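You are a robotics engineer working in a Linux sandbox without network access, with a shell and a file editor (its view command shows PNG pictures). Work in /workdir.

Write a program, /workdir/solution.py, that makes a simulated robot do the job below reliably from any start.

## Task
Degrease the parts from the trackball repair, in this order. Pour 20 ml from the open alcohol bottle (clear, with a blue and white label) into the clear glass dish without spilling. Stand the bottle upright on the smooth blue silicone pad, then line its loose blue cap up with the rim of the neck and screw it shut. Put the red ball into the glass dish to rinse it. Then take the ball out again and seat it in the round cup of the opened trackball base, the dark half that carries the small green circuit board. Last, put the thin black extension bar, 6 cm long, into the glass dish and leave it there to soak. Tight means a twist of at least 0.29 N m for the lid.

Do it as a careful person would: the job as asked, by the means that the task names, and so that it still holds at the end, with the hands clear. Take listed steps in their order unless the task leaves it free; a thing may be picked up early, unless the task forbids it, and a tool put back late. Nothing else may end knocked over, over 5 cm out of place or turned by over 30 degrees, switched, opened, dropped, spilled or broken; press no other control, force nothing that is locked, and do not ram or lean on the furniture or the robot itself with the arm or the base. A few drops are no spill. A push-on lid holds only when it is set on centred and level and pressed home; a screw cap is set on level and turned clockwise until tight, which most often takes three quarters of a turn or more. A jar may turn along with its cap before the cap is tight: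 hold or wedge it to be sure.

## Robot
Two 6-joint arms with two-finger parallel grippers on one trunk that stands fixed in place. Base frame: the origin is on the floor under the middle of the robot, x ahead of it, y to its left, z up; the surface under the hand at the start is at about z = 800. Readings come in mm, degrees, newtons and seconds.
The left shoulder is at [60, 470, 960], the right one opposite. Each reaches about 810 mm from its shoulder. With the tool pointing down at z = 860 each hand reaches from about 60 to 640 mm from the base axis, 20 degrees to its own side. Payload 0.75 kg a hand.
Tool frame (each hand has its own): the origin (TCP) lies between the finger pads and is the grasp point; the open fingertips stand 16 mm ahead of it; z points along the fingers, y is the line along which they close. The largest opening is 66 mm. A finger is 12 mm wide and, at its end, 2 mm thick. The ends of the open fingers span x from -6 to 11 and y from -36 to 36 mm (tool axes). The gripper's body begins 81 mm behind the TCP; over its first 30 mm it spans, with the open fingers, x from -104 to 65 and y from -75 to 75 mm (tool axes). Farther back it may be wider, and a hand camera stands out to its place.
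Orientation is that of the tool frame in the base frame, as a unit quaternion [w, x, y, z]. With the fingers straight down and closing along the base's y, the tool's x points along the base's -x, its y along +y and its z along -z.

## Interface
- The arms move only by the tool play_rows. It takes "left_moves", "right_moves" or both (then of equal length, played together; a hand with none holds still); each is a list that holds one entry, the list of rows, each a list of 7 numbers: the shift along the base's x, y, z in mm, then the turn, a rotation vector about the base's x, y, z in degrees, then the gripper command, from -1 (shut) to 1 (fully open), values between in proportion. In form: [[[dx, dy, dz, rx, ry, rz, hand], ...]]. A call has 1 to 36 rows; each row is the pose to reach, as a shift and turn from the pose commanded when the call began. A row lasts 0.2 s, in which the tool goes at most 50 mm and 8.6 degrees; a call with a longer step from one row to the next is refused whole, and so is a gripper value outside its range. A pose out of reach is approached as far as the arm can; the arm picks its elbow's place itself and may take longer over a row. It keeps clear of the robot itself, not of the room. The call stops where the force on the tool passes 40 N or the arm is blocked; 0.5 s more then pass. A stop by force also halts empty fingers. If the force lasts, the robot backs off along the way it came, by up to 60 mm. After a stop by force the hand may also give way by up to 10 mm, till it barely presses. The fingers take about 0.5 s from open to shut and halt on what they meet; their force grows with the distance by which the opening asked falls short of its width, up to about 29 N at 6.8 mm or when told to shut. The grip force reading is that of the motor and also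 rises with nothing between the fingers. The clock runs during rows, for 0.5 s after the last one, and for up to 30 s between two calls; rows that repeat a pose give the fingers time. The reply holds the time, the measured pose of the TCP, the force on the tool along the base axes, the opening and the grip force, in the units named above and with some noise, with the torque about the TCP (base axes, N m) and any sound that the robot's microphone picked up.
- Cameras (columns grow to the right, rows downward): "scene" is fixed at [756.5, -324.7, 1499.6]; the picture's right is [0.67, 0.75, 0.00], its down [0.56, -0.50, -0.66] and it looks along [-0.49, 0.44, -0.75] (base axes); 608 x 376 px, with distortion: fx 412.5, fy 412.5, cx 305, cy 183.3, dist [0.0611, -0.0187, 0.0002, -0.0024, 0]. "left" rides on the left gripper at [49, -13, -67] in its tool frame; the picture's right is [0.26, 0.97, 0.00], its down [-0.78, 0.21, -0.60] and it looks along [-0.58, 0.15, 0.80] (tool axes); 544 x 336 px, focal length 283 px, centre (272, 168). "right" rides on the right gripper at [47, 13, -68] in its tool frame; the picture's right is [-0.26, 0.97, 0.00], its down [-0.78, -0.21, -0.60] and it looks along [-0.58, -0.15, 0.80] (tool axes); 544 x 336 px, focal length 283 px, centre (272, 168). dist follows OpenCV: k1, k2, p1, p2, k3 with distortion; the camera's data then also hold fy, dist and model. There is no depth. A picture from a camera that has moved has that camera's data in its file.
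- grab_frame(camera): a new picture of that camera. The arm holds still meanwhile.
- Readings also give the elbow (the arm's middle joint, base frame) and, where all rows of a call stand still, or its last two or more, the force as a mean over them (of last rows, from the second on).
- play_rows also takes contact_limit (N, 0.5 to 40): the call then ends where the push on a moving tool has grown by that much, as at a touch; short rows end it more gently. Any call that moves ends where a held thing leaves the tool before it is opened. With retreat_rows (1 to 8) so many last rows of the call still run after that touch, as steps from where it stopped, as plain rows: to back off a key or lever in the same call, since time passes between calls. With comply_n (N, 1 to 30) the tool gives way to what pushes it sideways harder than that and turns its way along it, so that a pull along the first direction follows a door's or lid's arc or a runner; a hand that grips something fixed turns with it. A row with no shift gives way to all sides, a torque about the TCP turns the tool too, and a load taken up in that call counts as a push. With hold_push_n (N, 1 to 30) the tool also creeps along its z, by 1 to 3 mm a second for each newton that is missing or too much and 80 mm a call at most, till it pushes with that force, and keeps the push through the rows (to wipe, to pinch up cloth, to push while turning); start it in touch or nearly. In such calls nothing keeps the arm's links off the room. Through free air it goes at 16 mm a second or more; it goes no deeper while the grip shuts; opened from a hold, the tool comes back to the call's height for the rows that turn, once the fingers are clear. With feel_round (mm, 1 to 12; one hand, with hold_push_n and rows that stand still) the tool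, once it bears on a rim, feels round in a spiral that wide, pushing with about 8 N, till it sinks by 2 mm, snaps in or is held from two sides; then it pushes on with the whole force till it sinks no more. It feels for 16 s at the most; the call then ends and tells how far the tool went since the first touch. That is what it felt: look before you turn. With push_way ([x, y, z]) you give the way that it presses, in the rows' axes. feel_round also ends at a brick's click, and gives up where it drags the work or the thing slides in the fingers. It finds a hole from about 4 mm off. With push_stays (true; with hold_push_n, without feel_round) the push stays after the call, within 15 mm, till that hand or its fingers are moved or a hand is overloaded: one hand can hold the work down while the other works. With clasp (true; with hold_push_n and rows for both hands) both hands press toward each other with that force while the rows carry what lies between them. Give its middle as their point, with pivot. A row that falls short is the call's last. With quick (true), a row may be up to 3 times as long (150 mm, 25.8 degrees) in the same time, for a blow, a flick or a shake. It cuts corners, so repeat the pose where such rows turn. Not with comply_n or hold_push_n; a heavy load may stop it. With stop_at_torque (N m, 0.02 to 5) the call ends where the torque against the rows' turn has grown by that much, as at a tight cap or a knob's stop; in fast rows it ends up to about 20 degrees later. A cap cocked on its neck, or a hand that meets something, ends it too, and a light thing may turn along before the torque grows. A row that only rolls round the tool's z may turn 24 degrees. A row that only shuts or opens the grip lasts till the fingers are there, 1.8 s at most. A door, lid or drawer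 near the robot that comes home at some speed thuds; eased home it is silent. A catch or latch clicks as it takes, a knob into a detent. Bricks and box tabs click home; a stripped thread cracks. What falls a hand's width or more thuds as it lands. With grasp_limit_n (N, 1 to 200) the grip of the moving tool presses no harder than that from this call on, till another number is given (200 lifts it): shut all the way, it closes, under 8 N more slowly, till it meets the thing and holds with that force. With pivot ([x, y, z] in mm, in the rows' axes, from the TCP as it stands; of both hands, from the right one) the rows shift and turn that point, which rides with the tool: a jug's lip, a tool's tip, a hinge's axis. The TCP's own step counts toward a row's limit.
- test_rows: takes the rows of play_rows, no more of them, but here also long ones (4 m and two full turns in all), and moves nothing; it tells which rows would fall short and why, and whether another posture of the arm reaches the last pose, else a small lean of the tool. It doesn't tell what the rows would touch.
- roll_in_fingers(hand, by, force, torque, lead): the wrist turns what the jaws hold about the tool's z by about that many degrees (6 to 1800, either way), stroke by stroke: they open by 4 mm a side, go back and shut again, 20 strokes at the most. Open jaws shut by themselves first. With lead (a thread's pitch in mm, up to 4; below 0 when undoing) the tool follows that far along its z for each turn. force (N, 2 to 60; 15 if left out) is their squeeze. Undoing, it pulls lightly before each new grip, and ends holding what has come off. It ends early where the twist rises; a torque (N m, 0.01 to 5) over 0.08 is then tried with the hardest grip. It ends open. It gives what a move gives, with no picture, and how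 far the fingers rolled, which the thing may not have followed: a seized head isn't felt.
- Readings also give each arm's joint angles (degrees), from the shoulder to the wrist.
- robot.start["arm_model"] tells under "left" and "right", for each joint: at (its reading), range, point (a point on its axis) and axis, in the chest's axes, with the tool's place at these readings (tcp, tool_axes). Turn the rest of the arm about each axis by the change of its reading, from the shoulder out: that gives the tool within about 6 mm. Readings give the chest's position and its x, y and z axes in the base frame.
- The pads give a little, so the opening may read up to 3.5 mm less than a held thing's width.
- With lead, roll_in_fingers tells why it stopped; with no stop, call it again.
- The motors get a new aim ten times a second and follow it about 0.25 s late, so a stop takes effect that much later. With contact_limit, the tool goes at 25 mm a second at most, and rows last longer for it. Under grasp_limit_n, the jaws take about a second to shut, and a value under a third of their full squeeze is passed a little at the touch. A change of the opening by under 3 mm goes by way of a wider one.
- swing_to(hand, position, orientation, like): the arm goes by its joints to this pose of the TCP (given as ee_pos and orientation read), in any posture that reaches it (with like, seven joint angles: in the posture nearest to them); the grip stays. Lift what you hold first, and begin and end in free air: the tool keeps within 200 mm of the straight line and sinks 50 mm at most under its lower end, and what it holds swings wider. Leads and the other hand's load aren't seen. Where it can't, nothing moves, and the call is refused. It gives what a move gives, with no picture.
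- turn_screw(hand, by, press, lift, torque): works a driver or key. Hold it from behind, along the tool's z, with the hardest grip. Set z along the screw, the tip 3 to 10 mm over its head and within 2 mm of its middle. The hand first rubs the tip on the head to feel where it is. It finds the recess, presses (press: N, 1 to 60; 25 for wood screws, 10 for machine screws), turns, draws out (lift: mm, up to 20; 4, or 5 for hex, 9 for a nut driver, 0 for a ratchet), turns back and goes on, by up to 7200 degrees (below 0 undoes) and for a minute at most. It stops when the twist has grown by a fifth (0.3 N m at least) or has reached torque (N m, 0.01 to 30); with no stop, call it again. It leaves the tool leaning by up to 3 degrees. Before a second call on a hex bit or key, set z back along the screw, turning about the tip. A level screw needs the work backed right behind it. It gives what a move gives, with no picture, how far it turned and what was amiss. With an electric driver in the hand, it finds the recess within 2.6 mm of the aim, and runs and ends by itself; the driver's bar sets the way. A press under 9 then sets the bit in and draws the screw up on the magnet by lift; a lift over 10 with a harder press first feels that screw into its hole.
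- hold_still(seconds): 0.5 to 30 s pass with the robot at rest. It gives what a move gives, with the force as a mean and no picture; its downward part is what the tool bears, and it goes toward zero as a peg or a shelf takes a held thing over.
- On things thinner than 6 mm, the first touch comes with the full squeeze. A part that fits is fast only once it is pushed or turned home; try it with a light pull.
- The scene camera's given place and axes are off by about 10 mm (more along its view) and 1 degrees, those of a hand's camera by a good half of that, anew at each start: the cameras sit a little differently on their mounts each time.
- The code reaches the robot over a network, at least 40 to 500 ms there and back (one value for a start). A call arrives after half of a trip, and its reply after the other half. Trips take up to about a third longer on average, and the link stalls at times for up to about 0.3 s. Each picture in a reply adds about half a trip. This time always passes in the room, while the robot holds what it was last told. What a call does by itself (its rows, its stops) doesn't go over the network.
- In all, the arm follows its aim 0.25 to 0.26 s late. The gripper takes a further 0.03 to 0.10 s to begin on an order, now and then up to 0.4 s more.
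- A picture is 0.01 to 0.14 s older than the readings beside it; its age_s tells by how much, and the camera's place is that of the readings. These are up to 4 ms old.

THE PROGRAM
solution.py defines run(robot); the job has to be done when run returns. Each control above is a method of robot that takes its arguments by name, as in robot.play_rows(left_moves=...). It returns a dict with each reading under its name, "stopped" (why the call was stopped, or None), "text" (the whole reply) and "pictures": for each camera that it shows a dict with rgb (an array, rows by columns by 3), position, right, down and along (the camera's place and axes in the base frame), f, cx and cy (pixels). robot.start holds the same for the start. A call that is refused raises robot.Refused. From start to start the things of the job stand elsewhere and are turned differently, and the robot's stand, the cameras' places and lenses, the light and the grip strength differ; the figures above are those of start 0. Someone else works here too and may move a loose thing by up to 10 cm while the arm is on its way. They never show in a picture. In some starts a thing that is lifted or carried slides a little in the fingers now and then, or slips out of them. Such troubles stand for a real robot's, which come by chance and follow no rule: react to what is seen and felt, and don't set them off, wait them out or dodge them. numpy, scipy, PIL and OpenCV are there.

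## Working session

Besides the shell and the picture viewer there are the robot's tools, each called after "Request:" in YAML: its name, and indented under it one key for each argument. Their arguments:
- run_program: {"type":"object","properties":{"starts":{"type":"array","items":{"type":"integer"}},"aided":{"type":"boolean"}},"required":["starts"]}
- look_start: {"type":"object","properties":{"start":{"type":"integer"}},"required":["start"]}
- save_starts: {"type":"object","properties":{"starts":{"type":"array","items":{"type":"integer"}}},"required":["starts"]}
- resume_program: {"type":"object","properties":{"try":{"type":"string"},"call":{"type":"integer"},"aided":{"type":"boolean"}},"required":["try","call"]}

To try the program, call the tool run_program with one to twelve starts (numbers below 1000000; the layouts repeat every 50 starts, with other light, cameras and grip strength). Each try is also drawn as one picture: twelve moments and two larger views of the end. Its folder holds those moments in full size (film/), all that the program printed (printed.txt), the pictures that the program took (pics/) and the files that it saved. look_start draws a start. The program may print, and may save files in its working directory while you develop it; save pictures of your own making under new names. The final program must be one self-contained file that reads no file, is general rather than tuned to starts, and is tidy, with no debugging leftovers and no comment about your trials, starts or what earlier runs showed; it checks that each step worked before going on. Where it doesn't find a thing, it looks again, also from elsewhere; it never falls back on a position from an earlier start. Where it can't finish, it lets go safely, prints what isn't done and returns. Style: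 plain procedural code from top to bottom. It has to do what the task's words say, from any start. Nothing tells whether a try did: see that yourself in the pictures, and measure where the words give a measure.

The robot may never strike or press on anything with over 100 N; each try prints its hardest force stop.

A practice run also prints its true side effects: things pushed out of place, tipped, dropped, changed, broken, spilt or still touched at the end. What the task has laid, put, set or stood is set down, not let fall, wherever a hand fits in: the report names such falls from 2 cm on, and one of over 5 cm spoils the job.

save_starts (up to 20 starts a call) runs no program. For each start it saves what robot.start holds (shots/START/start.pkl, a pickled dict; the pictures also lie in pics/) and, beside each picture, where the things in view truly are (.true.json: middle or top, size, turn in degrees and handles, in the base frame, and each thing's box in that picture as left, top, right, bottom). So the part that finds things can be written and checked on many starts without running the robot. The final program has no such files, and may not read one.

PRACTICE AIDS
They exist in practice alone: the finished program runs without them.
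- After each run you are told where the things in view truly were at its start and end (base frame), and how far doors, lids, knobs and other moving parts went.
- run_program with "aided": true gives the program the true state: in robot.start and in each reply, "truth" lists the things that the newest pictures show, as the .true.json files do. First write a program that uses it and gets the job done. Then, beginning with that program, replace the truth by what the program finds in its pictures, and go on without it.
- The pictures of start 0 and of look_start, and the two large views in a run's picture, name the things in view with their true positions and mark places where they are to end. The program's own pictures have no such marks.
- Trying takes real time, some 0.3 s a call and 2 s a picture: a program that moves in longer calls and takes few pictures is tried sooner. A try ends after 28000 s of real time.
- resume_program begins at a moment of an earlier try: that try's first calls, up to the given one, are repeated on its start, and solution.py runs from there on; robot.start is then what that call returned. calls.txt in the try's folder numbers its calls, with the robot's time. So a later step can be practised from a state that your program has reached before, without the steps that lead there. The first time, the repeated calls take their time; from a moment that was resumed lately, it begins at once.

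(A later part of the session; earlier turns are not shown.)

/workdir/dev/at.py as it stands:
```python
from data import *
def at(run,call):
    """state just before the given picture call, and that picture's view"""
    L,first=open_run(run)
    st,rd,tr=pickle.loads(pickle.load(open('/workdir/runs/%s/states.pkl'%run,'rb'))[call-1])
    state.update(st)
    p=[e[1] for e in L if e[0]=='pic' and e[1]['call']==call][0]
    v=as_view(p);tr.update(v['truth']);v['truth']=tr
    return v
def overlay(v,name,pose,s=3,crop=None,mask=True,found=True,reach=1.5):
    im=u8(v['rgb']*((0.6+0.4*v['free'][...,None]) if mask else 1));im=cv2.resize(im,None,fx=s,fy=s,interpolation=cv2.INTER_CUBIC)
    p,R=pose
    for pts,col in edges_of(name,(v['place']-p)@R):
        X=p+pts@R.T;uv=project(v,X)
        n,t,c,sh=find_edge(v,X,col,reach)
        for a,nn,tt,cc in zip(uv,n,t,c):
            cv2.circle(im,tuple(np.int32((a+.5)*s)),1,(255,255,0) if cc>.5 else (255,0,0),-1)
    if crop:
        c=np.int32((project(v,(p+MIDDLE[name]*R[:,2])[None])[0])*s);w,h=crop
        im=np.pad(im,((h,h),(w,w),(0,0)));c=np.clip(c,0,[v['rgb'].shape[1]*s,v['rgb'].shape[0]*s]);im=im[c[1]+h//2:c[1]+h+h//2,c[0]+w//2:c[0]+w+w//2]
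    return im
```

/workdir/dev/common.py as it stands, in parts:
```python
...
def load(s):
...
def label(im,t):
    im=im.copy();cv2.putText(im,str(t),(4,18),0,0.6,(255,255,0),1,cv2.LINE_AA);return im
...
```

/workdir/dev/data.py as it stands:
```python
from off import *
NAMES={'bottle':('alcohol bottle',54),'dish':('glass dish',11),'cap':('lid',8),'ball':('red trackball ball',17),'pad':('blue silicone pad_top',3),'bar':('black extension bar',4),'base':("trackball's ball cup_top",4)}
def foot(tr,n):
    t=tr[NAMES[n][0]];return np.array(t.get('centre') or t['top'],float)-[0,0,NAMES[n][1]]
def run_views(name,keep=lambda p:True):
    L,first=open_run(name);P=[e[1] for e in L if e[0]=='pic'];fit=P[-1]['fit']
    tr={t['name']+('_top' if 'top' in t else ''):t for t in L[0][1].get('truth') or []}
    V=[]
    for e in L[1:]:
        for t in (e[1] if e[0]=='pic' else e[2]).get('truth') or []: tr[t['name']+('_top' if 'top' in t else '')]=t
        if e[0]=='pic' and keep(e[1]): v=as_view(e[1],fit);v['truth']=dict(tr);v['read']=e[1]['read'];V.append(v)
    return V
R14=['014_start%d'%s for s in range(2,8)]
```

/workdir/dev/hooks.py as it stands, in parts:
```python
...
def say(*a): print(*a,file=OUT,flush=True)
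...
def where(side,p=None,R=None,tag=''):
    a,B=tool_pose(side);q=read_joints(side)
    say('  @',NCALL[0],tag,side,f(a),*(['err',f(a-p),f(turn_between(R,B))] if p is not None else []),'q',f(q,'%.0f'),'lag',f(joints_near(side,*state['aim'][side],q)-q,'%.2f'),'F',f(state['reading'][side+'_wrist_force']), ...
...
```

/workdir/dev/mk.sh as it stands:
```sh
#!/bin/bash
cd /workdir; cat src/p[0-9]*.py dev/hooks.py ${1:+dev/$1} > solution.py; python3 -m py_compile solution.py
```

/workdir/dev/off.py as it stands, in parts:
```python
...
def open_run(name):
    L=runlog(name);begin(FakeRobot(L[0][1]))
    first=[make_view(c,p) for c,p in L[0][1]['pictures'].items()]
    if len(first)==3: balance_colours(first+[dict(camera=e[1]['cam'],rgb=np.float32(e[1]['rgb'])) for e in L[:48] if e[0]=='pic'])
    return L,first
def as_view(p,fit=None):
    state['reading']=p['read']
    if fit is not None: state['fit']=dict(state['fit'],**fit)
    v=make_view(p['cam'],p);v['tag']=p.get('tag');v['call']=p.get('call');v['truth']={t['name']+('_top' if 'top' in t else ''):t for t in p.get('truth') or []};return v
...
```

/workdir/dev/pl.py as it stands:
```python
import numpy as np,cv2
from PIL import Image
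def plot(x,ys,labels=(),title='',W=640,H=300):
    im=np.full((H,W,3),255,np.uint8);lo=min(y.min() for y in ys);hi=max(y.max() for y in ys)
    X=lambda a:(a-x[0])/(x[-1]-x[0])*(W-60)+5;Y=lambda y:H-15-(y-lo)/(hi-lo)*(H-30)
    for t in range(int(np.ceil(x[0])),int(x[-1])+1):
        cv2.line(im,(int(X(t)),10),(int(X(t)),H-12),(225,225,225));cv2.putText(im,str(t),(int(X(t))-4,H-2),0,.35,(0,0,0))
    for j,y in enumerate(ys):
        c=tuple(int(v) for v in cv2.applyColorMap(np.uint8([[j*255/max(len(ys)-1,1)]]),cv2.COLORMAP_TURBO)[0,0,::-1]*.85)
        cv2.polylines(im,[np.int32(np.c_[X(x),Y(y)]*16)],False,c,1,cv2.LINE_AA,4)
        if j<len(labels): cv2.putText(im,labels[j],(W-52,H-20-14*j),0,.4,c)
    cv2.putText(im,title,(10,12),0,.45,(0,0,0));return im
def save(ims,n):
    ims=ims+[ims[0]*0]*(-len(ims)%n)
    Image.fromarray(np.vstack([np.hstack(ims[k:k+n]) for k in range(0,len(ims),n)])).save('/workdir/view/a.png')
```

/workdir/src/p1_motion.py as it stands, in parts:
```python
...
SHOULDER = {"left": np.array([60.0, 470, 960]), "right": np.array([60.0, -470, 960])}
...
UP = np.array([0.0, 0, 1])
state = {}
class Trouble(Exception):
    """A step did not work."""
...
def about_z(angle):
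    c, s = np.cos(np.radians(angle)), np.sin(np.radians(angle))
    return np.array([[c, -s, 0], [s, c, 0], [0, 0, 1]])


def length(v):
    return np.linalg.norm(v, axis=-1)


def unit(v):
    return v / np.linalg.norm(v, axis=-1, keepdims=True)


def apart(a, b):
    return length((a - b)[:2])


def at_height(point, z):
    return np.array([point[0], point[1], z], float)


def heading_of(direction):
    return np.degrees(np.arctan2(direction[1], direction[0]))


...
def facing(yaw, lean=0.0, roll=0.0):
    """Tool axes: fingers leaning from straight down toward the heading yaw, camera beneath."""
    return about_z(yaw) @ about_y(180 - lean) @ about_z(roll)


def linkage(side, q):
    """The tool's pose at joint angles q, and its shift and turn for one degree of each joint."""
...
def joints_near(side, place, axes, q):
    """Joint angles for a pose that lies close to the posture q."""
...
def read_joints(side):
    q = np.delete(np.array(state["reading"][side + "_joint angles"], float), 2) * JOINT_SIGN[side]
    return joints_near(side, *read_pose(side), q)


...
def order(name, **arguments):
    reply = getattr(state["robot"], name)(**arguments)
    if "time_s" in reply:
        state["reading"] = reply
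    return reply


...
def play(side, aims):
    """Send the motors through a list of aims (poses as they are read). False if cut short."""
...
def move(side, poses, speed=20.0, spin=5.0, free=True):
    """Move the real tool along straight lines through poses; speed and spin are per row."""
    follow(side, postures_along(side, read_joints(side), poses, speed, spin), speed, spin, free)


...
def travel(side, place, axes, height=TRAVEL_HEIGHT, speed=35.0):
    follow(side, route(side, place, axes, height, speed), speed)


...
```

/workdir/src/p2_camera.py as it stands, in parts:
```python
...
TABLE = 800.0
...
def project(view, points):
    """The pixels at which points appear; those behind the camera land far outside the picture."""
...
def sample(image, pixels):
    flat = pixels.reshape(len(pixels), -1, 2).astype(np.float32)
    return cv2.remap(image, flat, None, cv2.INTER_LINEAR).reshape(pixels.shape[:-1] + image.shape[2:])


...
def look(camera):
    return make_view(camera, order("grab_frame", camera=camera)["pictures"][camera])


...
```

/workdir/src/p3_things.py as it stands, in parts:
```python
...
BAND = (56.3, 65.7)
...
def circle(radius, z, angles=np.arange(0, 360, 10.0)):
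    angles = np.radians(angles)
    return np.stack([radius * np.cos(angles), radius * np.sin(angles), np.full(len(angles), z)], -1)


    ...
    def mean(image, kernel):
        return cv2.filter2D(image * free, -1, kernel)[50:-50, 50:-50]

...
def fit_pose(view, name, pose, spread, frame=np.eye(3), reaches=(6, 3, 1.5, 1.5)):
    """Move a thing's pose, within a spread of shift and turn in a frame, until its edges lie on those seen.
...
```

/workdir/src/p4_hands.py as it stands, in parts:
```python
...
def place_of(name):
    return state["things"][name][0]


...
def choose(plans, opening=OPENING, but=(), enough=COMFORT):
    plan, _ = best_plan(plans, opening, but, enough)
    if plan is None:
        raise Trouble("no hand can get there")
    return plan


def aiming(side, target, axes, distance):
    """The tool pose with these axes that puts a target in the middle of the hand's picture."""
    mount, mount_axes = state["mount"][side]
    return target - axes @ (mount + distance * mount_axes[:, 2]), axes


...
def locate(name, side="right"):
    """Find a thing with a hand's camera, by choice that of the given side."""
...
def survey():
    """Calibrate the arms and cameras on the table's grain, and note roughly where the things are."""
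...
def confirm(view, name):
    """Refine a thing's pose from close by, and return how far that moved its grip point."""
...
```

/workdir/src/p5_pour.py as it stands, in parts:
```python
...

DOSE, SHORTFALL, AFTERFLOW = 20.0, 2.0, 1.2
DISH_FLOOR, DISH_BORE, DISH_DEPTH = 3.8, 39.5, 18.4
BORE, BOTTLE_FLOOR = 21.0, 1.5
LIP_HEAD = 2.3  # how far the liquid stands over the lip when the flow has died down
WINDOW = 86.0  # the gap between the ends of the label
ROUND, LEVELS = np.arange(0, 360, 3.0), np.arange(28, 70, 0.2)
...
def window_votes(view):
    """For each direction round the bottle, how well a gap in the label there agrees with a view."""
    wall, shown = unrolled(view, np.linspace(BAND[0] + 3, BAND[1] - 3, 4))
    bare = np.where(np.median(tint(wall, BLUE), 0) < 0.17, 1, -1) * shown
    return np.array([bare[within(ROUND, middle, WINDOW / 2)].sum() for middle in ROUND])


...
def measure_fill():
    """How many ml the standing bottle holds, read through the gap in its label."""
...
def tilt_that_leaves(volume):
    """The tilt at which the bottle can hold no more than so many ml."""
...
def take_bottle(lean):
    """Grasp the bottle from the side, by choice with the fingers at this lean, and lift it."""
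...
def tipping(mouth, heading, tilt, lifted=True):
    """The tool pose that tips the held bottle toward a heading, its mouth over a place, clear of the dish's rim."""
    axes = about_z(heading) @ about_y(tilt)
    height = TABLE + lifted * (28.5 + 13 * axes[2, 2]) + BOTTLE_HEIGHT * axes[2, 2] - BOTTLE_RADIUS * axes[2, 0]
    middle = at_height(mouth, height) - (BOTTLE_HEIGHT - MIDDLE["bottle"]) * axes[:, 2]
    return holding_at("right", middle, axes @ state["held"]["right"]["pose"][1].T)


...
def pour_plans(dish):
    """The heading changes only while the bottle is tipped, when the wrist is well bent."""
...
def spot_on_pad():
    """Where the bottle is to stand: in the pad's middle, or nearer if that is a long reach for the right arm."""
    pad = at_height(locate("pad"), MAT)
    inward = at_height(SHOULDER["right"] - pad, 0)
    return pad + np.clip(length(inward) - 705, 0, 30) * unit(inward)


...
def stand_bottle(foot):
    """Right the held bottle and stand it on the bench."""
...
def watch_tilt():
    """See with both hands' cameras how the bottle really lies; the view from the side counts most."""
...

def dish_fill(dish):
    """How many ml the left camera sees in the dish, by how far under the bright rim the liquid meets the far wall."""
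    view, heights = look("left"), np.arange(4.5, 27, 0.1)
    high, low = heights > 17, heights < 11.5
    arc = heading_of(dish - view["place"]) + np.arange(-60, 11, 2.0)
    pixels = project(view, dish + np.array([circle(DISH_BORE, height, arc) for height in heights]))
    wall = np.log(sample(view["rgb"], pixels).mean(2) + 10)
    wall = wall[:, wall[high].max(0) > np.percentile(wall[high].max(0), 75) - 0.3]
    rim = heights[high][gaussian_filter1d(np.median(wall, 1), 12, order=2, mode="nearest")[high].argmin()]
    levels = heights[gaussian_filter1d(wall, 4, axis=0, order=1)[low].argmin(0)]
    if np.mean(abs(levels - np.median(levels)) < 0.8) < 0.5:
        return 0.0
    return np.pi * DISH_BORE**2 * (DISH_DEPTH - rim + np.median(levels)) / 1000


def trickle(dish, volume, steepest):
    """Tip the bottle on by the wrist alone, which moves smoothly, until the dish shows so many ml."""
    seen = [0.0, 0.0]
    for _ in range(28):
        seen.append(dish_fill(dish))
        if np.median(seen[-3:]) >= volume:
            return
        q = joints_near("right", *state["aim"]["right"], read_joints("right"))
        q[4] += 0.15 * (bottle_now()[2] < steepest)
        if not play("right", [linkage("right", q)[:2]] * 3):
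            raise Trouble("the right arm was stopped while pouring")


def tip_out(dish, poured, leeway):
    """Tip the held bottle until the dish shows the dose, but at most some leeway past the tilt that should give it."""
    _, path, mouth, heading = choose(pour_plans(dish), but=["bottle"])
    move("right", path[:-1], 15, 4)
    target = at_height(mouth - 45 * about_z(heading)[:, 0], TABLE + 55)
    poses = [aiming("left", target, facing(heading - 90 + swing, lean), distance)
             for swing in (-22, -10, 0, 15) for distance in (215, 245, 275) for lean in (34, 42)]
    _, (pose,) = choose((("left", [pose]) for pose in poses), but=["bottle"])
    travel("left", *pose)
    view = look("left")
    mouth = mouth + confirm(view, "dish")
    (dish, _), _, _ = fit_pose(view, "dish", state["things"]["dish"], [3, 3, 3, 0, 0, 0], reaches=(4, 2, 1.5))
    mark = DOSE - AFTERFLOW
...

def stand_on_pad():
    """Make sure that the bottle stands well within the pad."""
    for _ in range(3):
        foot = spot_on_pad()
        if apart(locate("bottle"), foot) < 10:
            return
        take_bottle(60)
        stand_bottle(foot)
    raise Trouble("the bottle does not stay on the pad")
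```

View /workdir/view/a.png

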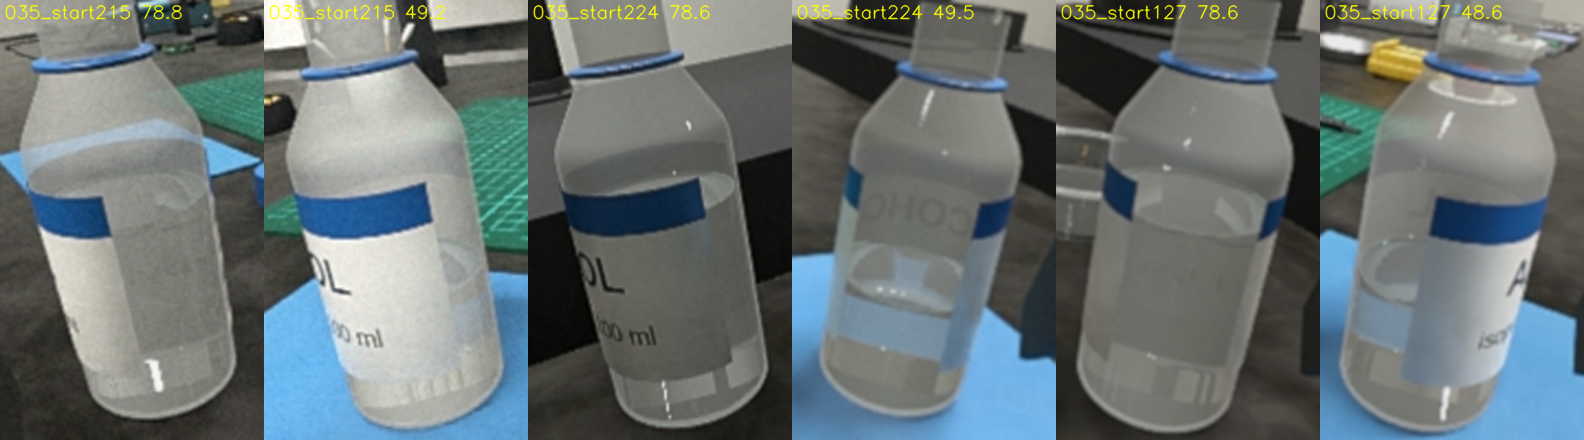

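```bash
cd /workdir; cp -r src /workdir/dev/src_034; cd dev; cat > /tmp/ed.py <<'E'
import re
p='/workdir/src/p5_pour.py';s=open(p).read()
a=s.index('def dish_fill');b=s.index('def stand_on_pad')
s=s[:a]+'''def dish_fill(dish):
    """How many ml the left camera sees in the dish, where calm liquid shows as a light band on the near wall."""
    view, heights = look("left"), np.arange(-3, 18, 0.05)
    arc = heading_of(view["place"] - dish) + np.arange(-50, 51.0)
    wall = sample(view["rgb"], project(view, dish + np.array([circle(DISH_BORE, height, arc) for height in heights])))
    slope = np.sort(gaussian_filter1d(wall.mean(2), 8, axis=0, order=1))[:, 20:-20].mean(1)
    foot = np.where(abs(heights - 2) < 3, slope, 0).argmax()
    top = np.where(abs(heights - heights[foot] - 7) < 5, slope, 0).argmin()
    if not 0.15 * slope[foot] < -slope[top] < 0.8 * slope[foot]:
        return 0.0
    return np.pi * DISH_BORE**2 * (heights[top] - heights[foot] - MENISCUS) / 1000


def dose(dish, mark, leeway):
    """Dip the bottle by the wrist alone, ever deeper, until the dish shows a mark or the leeway is used up.

    Returns by how many ml the dish then reads over the mark.
    """
    q = joints_near("right", *state["aim"]["right"], read_joints("right"))
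    depth, seen = READY - 1.5, dish_fill(dish)
    while seen < mark - 0.5 and depth < READY + leeway + 2.5 * (seen > 0):
        depth += np.clip((mark - seen) / 7, 0.2, 0.8)
        bends = depth - np.r_[1.5, 0.7, np.zeros(8 if mark - seen > 3 else 2), 1.2, 2.5]
        if not play("right", [linkage("right", q + [0, 0, 0, 0, bend, 0])[:2] for bend in bends]):
            raise Trouble("the right arm was stopped while pouring")
        order("hold_still", seconds=4.5)
        seen = dish_fill(dish)
    return seen - mark


def tip_out(dish, poured, leeway):
    """Pour from the held bottle what is missing from the dose. Returns how many ml the dish then seems to hold."""
    _, path, mouth, heading = choose(pour_plans(dish), but=["bottle"])
    move("right", path[:-1], 15, 4)
    target = at_height(mouth - 45 * about_z(heading)[:, 0], TABLE + 55)
    poses = [aiming("left", target, facing(heading - 90 + swing, lean), distance)
             for swing in (-22, -10, 0, 15) for distance in (215, 245, 275) for lean in (34, 42)]
    _, (pose,) = choose((("left", [pose]) for pose in poses), but=["bottle"])
    travel("left", *pose)
    view = look("left")
    mouth = mouth + confirm(view, "dish")
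    (dish, _), _, _ = fit_pose(view, "dish", state["things"]["dish"], [3, 3, 3, 0, 0, 0], reaches=(4, 2, 1.5))
    misreading = (dish_fill(dish) or poured) - poured
    tilt = tilt_that_leaves(state["fill"] - DOSE)
    for stage in (tilt - 9, tilt - 4.5, tilt - READY):
        move("right", [tipping(mouth, heading, step) for step in np.linspace(watch_tilt(), stage, 7)[1:]], 5, 0.6)
    excess = dose(dish, DOSE + misreading * (poured > 5), leeway)
    move("right", [tipping(mouth, heading, 60)], 10, 3)
    park("left")
    return DOSE + excess


def pour():
    """Pour until the dish holds the dose. Its reading is the finer one, and counts if the bottle's bears it out."""
    seen = 0.0
    for leeway in (0.5, 1.3, 2.1, 2.9, None):
        fill = measure_fill()
        poured = state.setdefault("fill", fill) - fill
        if abs(seen - poured) < 4:
            poured = seen
        if poured > DOSE - SHORTFALL:
            print("Poured %.1f ml." % poured)
            return
        if leeway is None:
            raise Trouble("too little comes out of the bottle")
        foot, dish = spot_on_pad(), locate("dish")
        take_bottle(np.clip(apart(dish, SHOULDER["right"]) / 5 - 40, 57, 72))
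        seen = tip_out(dish, poured, leeway)
        stand_bottle(foot)


'''+s[b:]
s=s.replace('DOSE, SHORTFALL, AFTERFLOW = 20.0, 2.0, 1.2','DOSE, SHORTFALL = 20.0, 2.0')
s=s.replace('DISH_FLOOR, DISH_BORE, DISH_DEPTH = 3.8, 39.5, 18.4','DISH_FLOOR, DISH_BORE = 3.8, 39.5\nMENISCUS = 1.65  # how much deeper the liquid looks at the dish\'s wall than it is')
s=s.replace('WINDOW = 86.0','READY = 2.5  # how far short of the dose\'s tilt the bottle waits for its first dip\nWINDOW = 86.0')
open(p,'w').write(s)
E
python3 /tmp/ed.py; cat > e12.py <<'E'

_park=park
def park(side):
    if side=='left' and 'DISH' in state:
        d=state.pop('DISH');order('hold_still',seconds=4);say('FINAL',dish_fill(d))
    _park(side)
_dose=dose
def dose(dish,mark,leeway):
    state['DISH']=dish;return _dose(dish,DOSE,leeway)
def exp(robot):
    global DOSE
    survey();state['fill']=measure_fill()
    for DOSE in (11,20,38):
        foot, dish = spot_on_pad(), locate("dish")
        take_bottle(np.clip(apart(dish, SHOULDER["right"]) / 5 - 40, 57, 72))
        seen = tip_out(dish, 0, 2)
        stand_bottle(foot);print('dish %.1f bottle %.1f'%(seen,state['fill']-measure_fill()))
E
./mk.sh e12.py; python3 - <<'E'
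from at import *
D=pickle.load(open('/tmp/dishds.pkl','rb'))
R=[]
for k,d in D.items():
    v=d['V'][-1];p=project(v,d['dish']+circle(39.5,-3,heading_of(v['place']-d['dish'])+np.arange(-50,51.)));R.append([*p.min(0),*p.max(0),sample(np.float32(v['free']),p).mean()])
print(np.min(R,0),np.max(R,0))
E
```

```text
[288.41  58.43 362.82  76.51   1.  ] [313.18 112.41 409.76 123.32   1.  ]
```

Request:
run_program:
  starts: [215,135,222,139]
  aided: true

```text
start 215: the program ran to its end; ended at 790 s after 356 calls; force stops 0; side effects: none; picture: runs/036_start215/film.png
truly, at the start (base frame, mm): alcohol bottle middle [354.0, -75.0, 854.0], turned -169.0 degrees; glass dish middle [440.0, -90.0, 811.0], turned -90.0 degrees; blue silicone pad top [420.0, 150.0, 803.0], turned -90.0 degrees; red trackball ball middle [500.0, -190.0, 824.0], turned -90.0 degrees; trackball's ball cup top [591.0, 45.0, 807.0], turned -90.0 degrees; black extension bar middle [558.0, -50.0, 807.0], turned -90.0 degrees; blue silicone pad middle [420.0, 150.0, 801.0], turned -90.0 degrees; small white dish middle [500.0, -190.0, 810.0], turned -90.0 degrees; battery test button middle [512.0, -250.0, 819.0], slid to -0.0 (shut 0.0, open 2.0); lid middle [460.0, 20.0, 808.0], turned -90.0 degrees; battery tester middle [550.0, -250.0, 816.0], turned -90.0 degrees; cooling fan rotor middle [560.0, -390.0, 810.0], turned to -0.0 degrees (shut 0.0, open 360.0); small cooling fan middle [560.0, -390.0, 809.0], turned -90.0 degrees; grey and purple screwdriver middle [645.0, -84.0, 814.0], turned 97.0 degrees; trackball base middle [614.0, 29.0, 814.0], turned -90.0 degrees; steel screw dish middle [665.0, -285.0, 809.0], turned -90.0 degrees
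truly, at the end (base frame, mm): alcohol bottle middle [413.0, 138.0, 857.0], turned -164.0 degrees; glass dish middle [440.0, -90.0, 811.0], turned -90.0 degrees; blue silicone pad top [420.0, 150.0, 803.0], turned -90.0 degrees; red trackball ball middle [500.0, -190.0, 824.0], turned -90.0 degrees; trackball's ball cup top [591.0, 45.0, 807.0], turned -90.0 degrees; black extension bar middle [558.0, -50.0, 807.0], turned -90.0 degrees; lid middle [460.0, 20.0, 808.0], turned -90.0 degrees; blue silicone pad middle [420.0, 150.0, 801.0], turned -90.0 degrees; trackball base middle [614.0, 29.0, 814.0], turned -90.0 degrees; green grid mat middle [651.0, 99.0, 801.0], turned -90.0 degrees; grey and purple screwdriver middle [645.0, -84.0, 814.0], turned 97.0 degrees; small white dish middle [500.0, -190.0, 810.0], turned -90.0 degrees; scroll wheel middle [702.0, 68.0, 821.0], turned to 0.0 degrees (shut 0.0, open 360.0); trackball top shell middle [713.0, 26.0, 820.0], turned -90.0 degrees; small nut socket middle [685.0, 178.0, 815.0], turned -90.0 degrees; 3.0 mm cross screwdriver bit middle [702.0, 167.0, 815.0], turned -90.0 degrees
truly, parts that move: battery test button slides from 0 (shut) to 2 (open) mm: -0 at the start, -0 to -0 on the way, -0 at the end; cooling fan rotor turns from 0 (shut) to 360 (open) degrees: -0 at the start, -0 to -0 on the way, -0 at the end; scroll wheel turns from 0 (shut) to 360 (open) degrees: 0 at the start, 0 to 0 on the way, 0 at the end; crocodile clip jaw turns from 0 (shut) to 24 (open) degrees: -0 at the start, -0 to -0 on the way, -0 at the end; battery tester contact slides from 0 (shut) to 3 (open) mm: -0 at the start, -0 to -0 on the way, -0 at the end
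dish 11.0 bottle 13.0
dish 19.9 bottle 21.6
dish 37.7 bottle 41.8

start 135: the program ran to its end; ended at 733 s after 348 calls; force stops 0; side effects: none; picture: runs/036_start135/film.png
truly, at the start (base frame, mm): alcohol bottle middle [328.0, 2.0, 854.0], turned 163.0 degrees; glass dish middle [324.0, -120.0, 811.0], turned 45.0 degrees; blue silicone pad top [420.0, 150.0, 803.0], turned -90.0 degrees; red trackball ball middle [500.0, -190.0, 824.0], turned -90.0 degrees; trackball's ball cup top [591.0, 45.0, 807.0], turned -90.0 degrees; black extension bar middle [558.0, -50.0, 807.0], turned -90.0 degrees; blue silicone pad middle [420.0, 150.0, 801.0], turned -90.0 degrees; lid middle [460.0, 20.0, 808.0], turned -90.0 degrees; trackball base middle [614.0, 29.0, 814.0], turned -90.0 degrees; small white dish middle [500.0, -190.0, 810.0], turned -90.0 degrees; green grid mat middle [651.0, 99.0, 801.0], turned -90.0 degrees; battery test button middle [512.0, -250.0, 819.0], slid to -0.0 (shut 0.0, open 2.0); crocodile clip jaw middle [685.0, 147.0, 816.0], turned to -0.0 degrees (shut 0.0, open 24.0); battery tester contact middle [548.0, -250.0, 828.0], slid to -0.0 (shut 0.0, open 3.0); grey and purple screwdriver middle [645.0, -84.0, 814.0], turned 97.0 degrees; scroll wheel middle [702.0, 68.0, 821.0], turned to 0.0 degrees (shut 0.0, open 360.0)
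truly, at the end (base frame, mm): alcohol bottle middle [411.0, 136.0, 857.0], turned 157.0 degrees; glass dish middle [324.0, -120.0, 811.0], turned 45.0 degrees; blue silicone pad top [420.0, 150.0, 803.0], turned -90.0 degrees; red trackball ball middle [500.0, -190.0, 824.0], turned -90.0 degrees; trackball's ball cup top [591.0, 45.0, 807.0], turned -90.0 degrees; black extension bar middle [558.0, -50.0, 807.0], turned -90.0 degrees; lid middle [460.0, 20.0, 808.0], turned -90.0 degrees; blue silicone pad middle [420.0, 150.0, 801.0], turned -90.0 degrees; trackball base middle [614.0, 29.0, 814.0], turned -90.0 degrees; green grid mat middle [651.0, 99.0, 801.0], turned -90.0 degrees; small white dish middle [500.0, -190.0, 810.0], turned -90.0 degrees; grey and purple screwdriver middle [645.0, -84.0, 814.0], turned 97.0 degrees; scroll wheel middle [702.0, 68.0, 821.0], turned to 0.0 degrees (shut 0.0, open 360.0); trackball top shell middle [713.0, 26.0, 820.0], turned -90.0 degrees; battery test button middle [512.0, -250.0, 819.0], slid to -0.0 (shut 0.0, open 2.0); battery tester contact middle [548.0, -250.0, 828.0], slid to -0.0 (shut 0.0, open 3.0)
truly, parts that move: battery test button slides from 0 (shut) to 2 (open) mm: -0 at the start, -0 to -0 on the way, -0 at the end; crocodile clip jaw turns from 0 (shut) to 24 (open) degrees: -0 at the start, -0 to -0 on the way, -0 at the end; battery tester contact slides from 0 (shut) to 3 (open) mm: -0 at the start, -0 to -0 on the way, -0 at the end; scroll wheel turns from 0 (shut) to 360 (open) degrees: 0 at the start, 0 to 0 on the way, 0 at the end; cooling fan rotor turns from 0 (shut) to 360 (open) degrees: -0 at the start, -0 to -0 on the way, -0 at the end
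dish 10.8 bottle 12.7
dish 21.8 bottle 22.7
dish 37.7 bottle 41.8

start 222: the program ran to its end; ended at 681 s after 361 calls; force stops 0; side effects: none; picture: runs/036_start222/film.png
truly, at the start (base frame, mm): alcohol bottle middle [368.0, 44.0, 854.0], turned 12.0 degrees; glass dish middle [326.0, -118.0, 811.0], turned -31.0 degrees; blue silicone pad top [420.0, 150.0, 803.0], turned -90.0 degrees; red trackball ball middle [500.0, -190.0, 824.0], turned -90.0 degrees; trackball's ball cup top [591.0, 45.0, 807.0], turned -90.0 degrees; black extension bar middle [558.0, -50.0, 807.0], turned -90.0 degrees; small white dish middle [500.0, -190.0, 810.0], turned -90.0 degrees; lid middle [460.0, 20.0, 808.0], turned -90.0 degrees; battery test button middle [512.0, -250.0, 819.0], slid to -0.0 (shut 0.0, open 2.0); blue silicone pad middle [420.0, 150.0, 801.0], turned -90.0 degrees; battery tester contact middle [548.0, -250.0, 828.0], slid to -0.0 (shut 0.0, open 3.0); battery tester middle [550.0, -250.0, 816.0], turned -90.0 degrees; grey and purple screwdriver middle [645.0, -84.0, 814.0], turned 97.0 degrees; trackball base middle [614.0, 29.0, 814.0], turned -90.0 degrees; cooling fan rotor middle [560.0, -390.0, 810.0], turned to -0.0 degrees (shut 0.0, open 360.0); small cooling fan middle [560.0, -390.0, 809.0], turned -90.0 degrees
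truly, at the end (base frame, mm): alcohol bottle middle [411.0, 137.0, 857.0], turned -7.0 degrees; glass dish middle [326.0, -118.0, 811.0], turned -31.0 degrees; blue silicone pad top [420.0, 150.0, 803.0], turned -90.0 degrees; red trackball ball middle [500.0, -190.0, 824.0], turned -90.0 degrees; trackball's ball cup top [591.0, 45.0, 807.0], turned -90.0 degrees; black extension bar middle [558.0, -50.0, 807.0], turned -90.0 degrees; blue silicone pad middle [420.0, 150.0, 801.0], turned -90.0 degrees; lid middle [460.0, 20.0, 808.0], turned -90.0 degrees; green grid mat middle [651.0, 99.0, 801.0], turned -90.0 degrees; small nut socket middle [685.0, 178.0, 815.0], turned -90.0 degrees; crocodile clip jaw middle [685.0, 147.0, 816.0], turned to -0.0 degrees (shut 0.0, open 24.0); trackball base middle [614.0, 29.0, 814.0], turned -90.0 degrees; small nut socket middle [685.0, 130.0, 815.0], turned -90.0 degrees; 2.7 mm cross screwdriver bit middle [702.0, 145.0, 815.0], turned -90.0 degrees; 1.9 mm cross screwdriver bit middle [702.0, 138.0, 815.0], turned -90.0 degrees; 3.2 mm cross screwdriver bit middle [702.0, 130.0, 815.0], turned -90.0 degrees
truly, parts that move: battery test button slides from 0 (shut) to 2 (open) mm: -0 at the start, -0 to -0 on the way, -0 at the end; battery tester contact slides from 0 (shut) to 3 (open) mm: -0 at the start, -0 to -0 on the way, -0 at the end; cooling fan rotor turns from 0 (shut) to 360 (open) degrees: -0 at the start, -0 to -0 on the way, -0 at the end; scroll wheel turns from 0 (shut) to 360 (open) degrees: 0 at the start, 0 to 0 on the way, 0 at the end; crocodile clip jaw turns from 0 (shut) to 24 (open) degrees: -0 at the start, -0 to -0 on the way, -0 at the end
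dish 16.4 bottle 17.5
dish 19.9 bottle 21.6
dish 38.5 bottle 42.1

start 139: the program ran to its end; ended at 708 s after 371 calls; force stops 0; side effects: none; picture: runs/036_start139/film.png
truly, at the start (base frame, mm): alcohol bottle middle [298.0, -3.0, 854.0], turned 117.0 degrees; glass dish middle [413.0, -33.0, 811.0], turned 157.0 degrees; blue silicone pad top [420.0, 200.0, 803.0], turned -90.0 degrees; red trackball ball middle [500.0, -140.0, 824.0], turned -90.0 degrees; trackball's ball cup top [591.0, 95.0, 807.0], turned -90.0 degrees; black extension bar middle [558.0, 0.0, 807.0], turned -90.0 degrees; small white dish middle [500.0, -140.0, 810.0], turned -90.0 degrees; lid middle [460.0, 70.0, 808.0], turned -90.0 degrees; blue silicone pad middle [420.0, 200.0, 801.0], turned -90.0 degrees; battery test button middle [512.0, -200.0, 819.0], slid to -0.0 (shut 0.0, open 2.0); battery tester middle [550.0, -200.0, 816.0], turned -90.0 degrees; grey and purple screwdriver middle [645.0, -34.0, 814.0], turned 97.0 degrees; trackball base middle [614.0, 79.0, 814.0], turned -90.0 degrees
truly, at the end (base frame, mm): alcohol bottle middle [407.0, 174.0, 857.0], turned 99.0 degrees; glass dish middle [413.0, -33.0, 811.0], turned 157.0 degrees; blue silicone pad top [420.0, 200.0, 803.0], turned -90.0 degrees; red trackball ball middle [500.0, -140.0, 824.0], turned -90.0 degrees; trackball's ball cup top [591.0, 95.0, 807.0], turned -90.0 degrees; black extension bar middle [558.0, 0.0, 807.0], turned -90.0 degrees; blue silicone pad middle [420.0, 200.0, 801.0], turned -90.0 degrees; lid middle [460.0, 70.0, 808.0], turned -90.0 degrees; trackball base middle [614.0, 79.0, 814.0], turned -90.0 degrees; green grid mat middle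 [651.0, 149.0, 801.0], turned -90.0 degrees; scroll wheel middle [702.0, 118.0, 821.0], turned to 0.0 degrees (shut 0.0, open 360.0); small white dish middle [500.0, -140.0, 810.0], turned -90.0 degrees; grey and purple screwdriver middle [645.0, -34.0, 814.0], turned 97.0 degrees; charge button middle [540.0, -500.0, 825.0], slid to -0.0 (shut 0.0, open 2.0); trackball top shell middle [713.0, 76.0, 820.0], turned -90.0 degrees; battery test button middle [512.0, -200.0, 819.0], slid to -0.0 (shut 0.0, open 2.0)
truly, parts that move: battery test button slides from 0 (shut) to 2 (open) mm: -0 at the start, -0 to -0 on the way, -0 at the end; charge button slides from 0 (shut) to 2 (open) mm: -0 at the start, -0 to -0 on the way, -0 at the end; cooling fan rotor turns from 0 (shut) to 360 (open) degrees: -0 at the start, -0 to -0 on the way, -0 at the end; scroll wheel turns from 0 (shut) to 360 (open) degrees: 0 at the start, 0 to 0 on the way, 0 at the end; battery tester contact slides from 0 (shut) to 3 (open) mm: -0 at the start, -0 to -0 on the way, -0 at the end
dish 12.5 bottle 12.5
dish 22.3 bottle 22.7
dish 37.7 bottle 39.9
```

```bash
cd /workdir/dev; cat > lv.sh <<'E'
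#!/bin/bash
for d in /workdir/runs/$1*; do echo -n "== ${d##*start} "; grep -E "^< measure_fill|  level" $d/out.txt | awk '{ if ($1=="level") printf "%s@%s ", $4,substr($6,1,4); else if ($2=="measure_fill") printf "FILL %.1f | ", $3; }'; echo; done
E
./lv.sh 036
```

```text
== 135 FILL 78.6 | 0.0@64.9 0.0@77.9 0.0@77.6 7.6@78.7 8.8@78.9 8.8@79.2 8.6@79.6 10.0@79.9 10.3@80.1 10.8@80.5 10.8@60.1 FILL 65.8 | 11.0@64.3 10.8@79.9 8.8@80.1 13.0@80.5 15.7@81.6 21.8@82.1 21.8@59.8 FILL 55.8 | 21.8@64.7 21.1@84.7 27.9@84.4 31.1@85.3 33.3@86.0 37.3@86.8 37.3@87.0 37.5@87.1 37.7@87.4 38.2@59.9 FILL 36.7 | 
== 139 FILL 78.3 | 0.0@65.8 0.0@78.1 0.0@77.8 0.0@78.7 0.0@79.4 12.5@80.3 12.3@60.4 FILL 65.8 | 12.0@65.3 12.0@80.3 12.0@80.1 12.5@80.8 16.2@81.2 11.5@81.7 14.0@82.4 22.3@83.0 22.1@60.4 FILL 55.6 | 22.3@65.1 19.6@84.5 27.9@84.7 28.4@85.2 31.1@85.8 34.1@86.5 35.3@87.2 36.0@87.4 36.0@87.4 36.8@87.9 37.7@88.1 37.5@60.2 FILL 38.4 | 
== 215 FILL 78.6 | 0.0@65.0 0.0@77.8 0.0@77.8 0.0@78.2 0.0@79.4 10.0@80.0 11.0@80.4 11.0@59.8 FILL 65.5 | 11.0@64.7 11.0@80.3 10.8@80.1 12.0@80.7 15.2@81.5 16.7@82.0 19.9@82.3 20.1@59.9 FILL 56.9 | 19.6@65.0 19.6@84.8 23.8@84.7 28.2@85.3 31.1@86.2 32.8@86.9 35.5@87.3 36.0@87.5 36.3@88.1 36.8@88.0 37.3@88.2 37.7@88.4 37.7@59.5 FILL 36.7 | 
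== 222 FILL 78.8 | 0.0@64.9 0.0@77.6 0.0@77.3 9.1@78.4 9.3@78.7 10.0@78.9 10.0@79.3 3.9@79.5 16.4@80.1 16.2@60.3 FILL 61.4 | 16.2@64.8 16.4@80.2 17.2@79.8 17.2@80.0 17.4@80.6 17.6@80.7 18.1@81.2 18.4@81.6 19.4@81.7 19.9@82.0 20.6@60.2 FILL 57.2 | 20.3@64.1 17.6@84.3 27.7@84.2 34.3@85.1 37.0@85.4 36.5@85.7 37.5@86.1 38.5@86.0 38.0@60.3 FILL 36.7 | 
```

```bash
cd /workdir/dev; cat > dv9.py <<'E'
from at import *
from pl import *
ims=[];H=np.arange(22,66,.1)
for r in sys.argv[1:]:
    T=open('/workdir/runs/%s/out.txt'%r).read().split('\n')
    for i,l in enumerate(T):
        if l.startswith('< measure_fill'):
            c=int(T[i-1].split()[1]);v=at(r,c);confirm(v,'bottle');f=float(l.split()[2]);h=f*1000/np.pi/21**2+1.5
            st=pickle.loads(pickle.load(open('/workdir/runs/%s/states.pkl'%r,'rb'))[c-1])[0]
            w=ROUND[window_votes(v).argmax()];foot=place_of('bottle');a=heading_of(v['place']-foot)+np.arange(-70,70,.7)
            im=u8(sample(v['rgb'],project(v,foot+np.array([circle(21.5,z,a) for z in h+np.arange(10,-10,-.1)]))))
            im=u8((np.float32(im)-np.median(im))*2+128).copy();im[100,::10]=(255,0,0)
            ims.append(label(im,'%s %.1f'%(r[1:3]+r[-4:],f)))
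            print(r,'%.1f'%f,'foot z %.1f'%foot[2],v['truth']['alcohol bottle']['size'],v['truth']['glass dish']['size'],'elev %.0f'%np.degrees(np.arcsin(unit(v['place']-foot-h*UP)[2])))
save(ims,8)
E
python3 dv9.py 035_start215 035_start224 035_start127 034_start215 034_start224 034_start223 036_start215 036_start139 031_start125 033_start118
```

```text
035_start215 78.8 foot z 800.0 [44.0, 44.0, 108.0] [86.0, 86.0, 22.0] elev 19
035_start215 49.2 foot z 802.6 [44.0, 44.0, 108.0] [86.0, 86.0, 22.0] elev 24
035_start224 78.6 foot z 800.3 [44.0, 44.0, 108.0] [86.0, 86.0, 22.0] elev 16
035_start224 49.5 foot z 803.8 [44.0, 44.0, 108.0] [86.0, 86.0, 22.0] elev 26
035_start127 78.6 foot z 800.4 [44.0, 44.0, 108.0] [86.0, 86.0, 22.0] elev 21
035_start127 48.6 foot z 802.7 [44.0, 44.0, 108.0] [86.0, 86.0, 22.0] elev 28
034_start215 78.6 foot z 800.0 [44.0, 44.0, 108.0] [86.0, 86.0, 22.0] elev 18
034_start215 55.3 foot z 803.1 [44.0, 44.0, 108.0] [86.0, 86.0, 22.0] elev 23
034_start224 78.6 foot z 800.3 [44.0, 44.0, 108.0] [86.0, 86.0, 22.0] elev 18
034_start224 58.3 foot z 804.0 [44.0, 44.0, 108.0] [86.0, 86.0, 22.0] elev 24
034_start223 78.8 foot z 800.6 [44.0, 44.0, 108.0] [86.0, 86.0, 22.0] elev 21
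034_start223 56.4 foot z 803.1 [44.0, 44.0, 108.0] [86.0, 86.0, 22.0] elev 25
036_start215 78.6 foot z 800.2 [44.0, 44.0, 108.0] [86.0, 86.0, 22.0] elev 18
036_start215 65.5 foot z 802.6 [44.0, 44.0, 108.0] [86.0, 86.0, 22.0] elev 22
036_start215 56.9 foot z 802.9 [44.0, 44.0, 108.0] [86.0, 86.0, 22.0] elev 24
036_start215 36.7 foot z 803.0 [44.0, 44.0, 108.0] [86.0, 86.0, 22.0] elev 28
036_start139 78.3 foot z 799.6 [44.0, 44.0, 108.0] [86.0, 86.0, 22.0] elev 20
036_start139 65.8 foot z 802.7 [44.0, 44.0, 108.0] [86.0, 86.0, 22.0] elev 23
036_start139 55.6 foot z 802.6 [44.0, 44.0, 108.0] [86.0, 86.0, 22.0] elev 25
036_start139 38.4 foot z 802.6 [44.0, 44.0, 108.0] [86.0, 86.0, 22.0] elev 29
031_start125 79.1 foot z 799.5 [44.0, 44.0, 108.0] [86.0, 86.0, 22.0] elev 21
031_start125 58.1 foot z 801.9 [44.0, 44.0, 108.0] [86.0, 86.0, 22.0] elev 25
033_start118 78.8 foot z 800.5 [44.0, 44.0, 108.0] [86.0, 86.0, 22.0] elev 18
033_start118 55.8 foot z 802.2 [44.0, 44.0, 108.0] [86.0, 86.0, 22.0] elev 23
```

View /workdir/view/a.png

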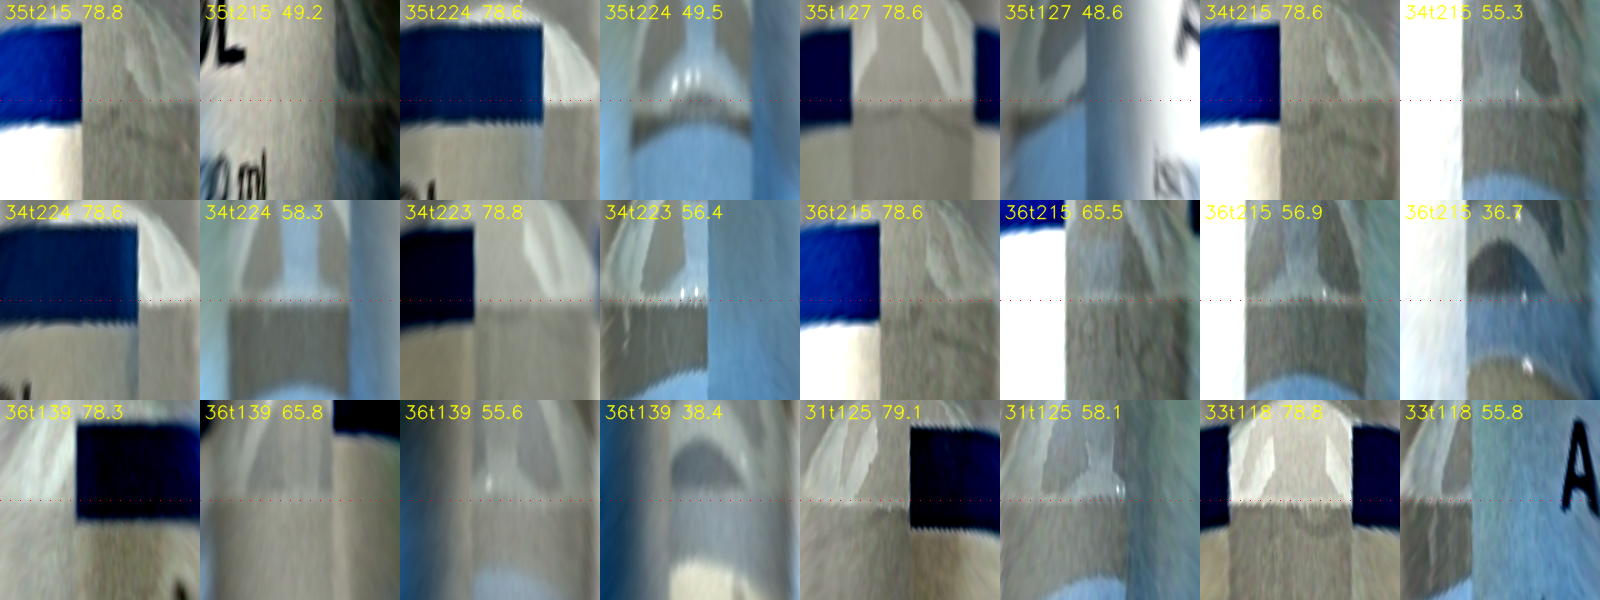

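```bash
cd /workdir/dev; cat > dw.py <<'E'
from at import *
import os
out=[]
for d in sorted(glob.glob('/workdir/runs/03[0-6]*')):
    r=d.split('/')[-1];T=open(d+'/out.txt').read().split('\n')
    F=[(int(T[i-1].split()[1]),float(l.split()[2])) for i,l in enumerate(T) if l.startswith('< measure_fill')]
    tips=[int(l.split()[1]) for l in T if l.endswith(' tip_out') and l[0]=='>']+[9999]
    stands=[int(l.split()[1]) for l in T if l.endswith(' stand_bottle') and l[0]=='>']
    lv=[int(l.split()[1]) for l in T if l.startswith('  level')]
    L,_=open_run(r);S=pickle.load(open(d+'/states.pkl','rb'))
    if len(F)!=len(tips): print('skip',r);continue
    for k in range(1,len(F)):
        a=max(c for c in lv if c<F[k][0])+(r<'035');b=tips[k]
        for e in L:
            if e[0]!='pic' or not a<=e[1]['call']<b or e[1]['cam']=='scene': continue
            st,rd,tr=pickle.loads(S[e[1]['call']-1]);state.update(st);v=as_view(e[1]);tr.update(v.pop('truth'))
            c=np.array(tr['glass dish']['centre'])-11*UP
            if min(apart(np.array(tr[n]['centre']),c) for n in('red trackball ball','black extension bar'))<45: continue
            h=heading_of(v['place']-c);pts=c+circle(41,5,h+np.arange(-50,51.));el=np.degrees(np.arcsin(unit(v['place']-pts[50])[2]))
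            if sample(v['free'],project(v,pts)).mean()<.97 or el>60 or length(v['place']-c)>300: continue
            (p,_),s,sh=fit_pose(v,'dish',(c,np.eye(3)),[3,3,3,0,0,0],reaches=(6,4,2,1.5))
            if s<.4: continue
            v['rgb']=u8(v['rgb']);v['free']=v['free'].astype(np.uint8);out.append((r,F[0][1]-F[k][1],p,c,el,v))
pickle.dump(out,open('/tmp/dw.pkl','wb'));print(len(out))
E
python3 dw.py; cat > dw2.py <<'E'
from at import *
O=pickle.load(open('/tmp/dw.pkl','rb'));H=np.arange(-5,18,.05)
def near(v,dish,gamma=2.2,R=41):
    a=heading_of(v['place']-dish)+np.arange(-50,51,1.)
    w=sample(np.float32(v['rgb'])**gamma,project(v,dish+np.array([circle(R,h,a) for h in H]))).mean(2)
    m=np.sort(gaussian_filter1d(w,8,axis=0,order=1),1)[:,20:-20].mean(1)
    i=np.where(abs(H-2.5)<3,m,0).argmax();k=np.where(abs(H-H[i]-7)<5,m,0).argmin()
    return H[k]-H[i],H[i],-m[k]/m[i],(m[i-40:i+40]>m[i]/2).sum()*.05
if __name__=='__main__':
  for r,V,p,c,el,v in O:
    b,lo,ratio,wd=near(v,p);b1=near(v,p,1)[0]
    print(r[1:3]+r[-4:],v['call'],v['camera'][0],'V%.1f el%.0f d%.0f dz%.1f'%(V,el,length(v['place']-p),p[2]-c[2]),'b0 %.2f %.2f lo %.2f r%.2f w%.2f'%(b-V/5.281,b1-V/5.281,lo,ratio,wd))
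E
python3 dw2.py | head -70
```

```text
Traceback (most recent call last):
  File "/workdir/dev/dw.py", line 13, in <module>
    a=max(c for c in lv if c<F[k][0])+(r<'035');b=tips[k]
      ~~~^^^^^^^^^^^^^^^^^^^^^^^^^^^^
ValueError: max() iterable argument is empty
Traceback (most recent call last):
  File "/workdir/dev/dw2.py", line 2, in <module>
    O=pickle.load(open('/tmp/dw.pkl','rb'));H=np.arange(-5,18,.05)
                  ~~~~^^^^^^^^^^^^^^^^^^^^
FileNotFoundError: [Errno 2] No such file or directory: '/tmp/dw.pkl'
```

```bash
cd /workdir/dev; sed -i 's/    if len(F)!=len(tips): print/    if len(F)!=len(tips) or min(lv)>F[1][0]: print/' dw.py; python3 dw.py; python3 dw2.py > /tmp/o.txt; wc -l /tmp/o.txt; grep -E "t(224|215|127|139) " /tmp/o.txt | head -70
```

```text
skip 031_start106
skip 032_start139
22
22 /tmp/o.txt
31t139 139 r V20.5 el55 d296 dz0.5 b0 0.82 1.12 lo 4.45 r0.57 w3.10
33t139 164 r V20.0 el55 d295 dz0.5 b0 1.02 1.27 lo 4.50 r0.52 w3.00
35t127 212 l V29.9 el38 d233 dz0.3 b0 1.68 1.93 lo 3.15 r0.45 w1.85
35t215 205 l V29.6 el37 d227 dz1.3 b0 1.24 1.29 lo 4.10 r0.44 w1.35
35t224 210 l V29.1 el36 d241 dz-0.6 b0 1.84 2.09 lo 3.30 r0.44 w2.00
36t139 116 l V12.5 el32 d268 dz0.8 b0 1.44 1.74 lo 3.70 r0.35 w2.35
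36t139 149 r V12.5 el55 d294 dz0.6 b0 1.24 1.44 lo 4.45 r0.49 w2.75
36t139 220 l V22.7 el36 d242 dz0.1 b0 1.55 1.85 lo 3.15 r0.38 w2.05
36t139 258 r V22.7 el55 d296 dz0.4 b0 0.90 1.20 lo 4.45 r0.55 w3.20
36t139 338 l V39.9 el35 d241 dz0.1 b0 1.44 1.74 lo 3.15 r0.37 w2.05
36t215 120 l V13.0 el37 d228 dz0.9 b0 1.28 1.33 lo 3.85 r0.39 w1.30
36t215 213 l V21.6 el36 d229 dz-0.1 b0 1.56 1.66 lo 3.00 r0.39 w1.35
36t215 324 l V41.8 el36 d228 dz-0.2 b0 1.33 1.43 lo 3.10 r0.43 w1.35
```

```bash
cd /workdir/dev; cat > dv10.py <<'E'
from at import *
from pl import *
ims=[]
for r in sys.argv[1:]:
    T=open('/workdir/runs/%s/out.txt'%r).read().split('\n')
    for i,l in [(i,l) for i,l in enumerate(T) if l.startswith('< measure_fill')][1:]:
            c=int(T[i-1].split()[1]);v=at(r,c);confirm(v,'bottle');f=float(l.split()[2]);h=f*1000/np.pi/21**2+1.5
            foot=place_of('bottle');a=heading_of(v['place']-foot)+np.arange(-70,70,.7);Z=np.arange(70,10,-.1)
            im=u8(sample(v['rgb'],project(v,foot+np.array([circle(22,z,a) for z in Z]))))
            for z,col in ((h,(255,0,0)),(BAND[0],(0,255,0)),(BAND[1],(0,255,0)),(16,(0,255,0))): im[abs(Z-z).argmin(),::6]=col
            ims.append(label(im,'%s %.1f'%(r[1:3]+r[-4:],f)))
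save(ims,7)
E
python3 dv10.py 035_start215 035_start224 035_start127 034_start215 034_start224 033_start127 031_start125
```

```text
(no output)
```

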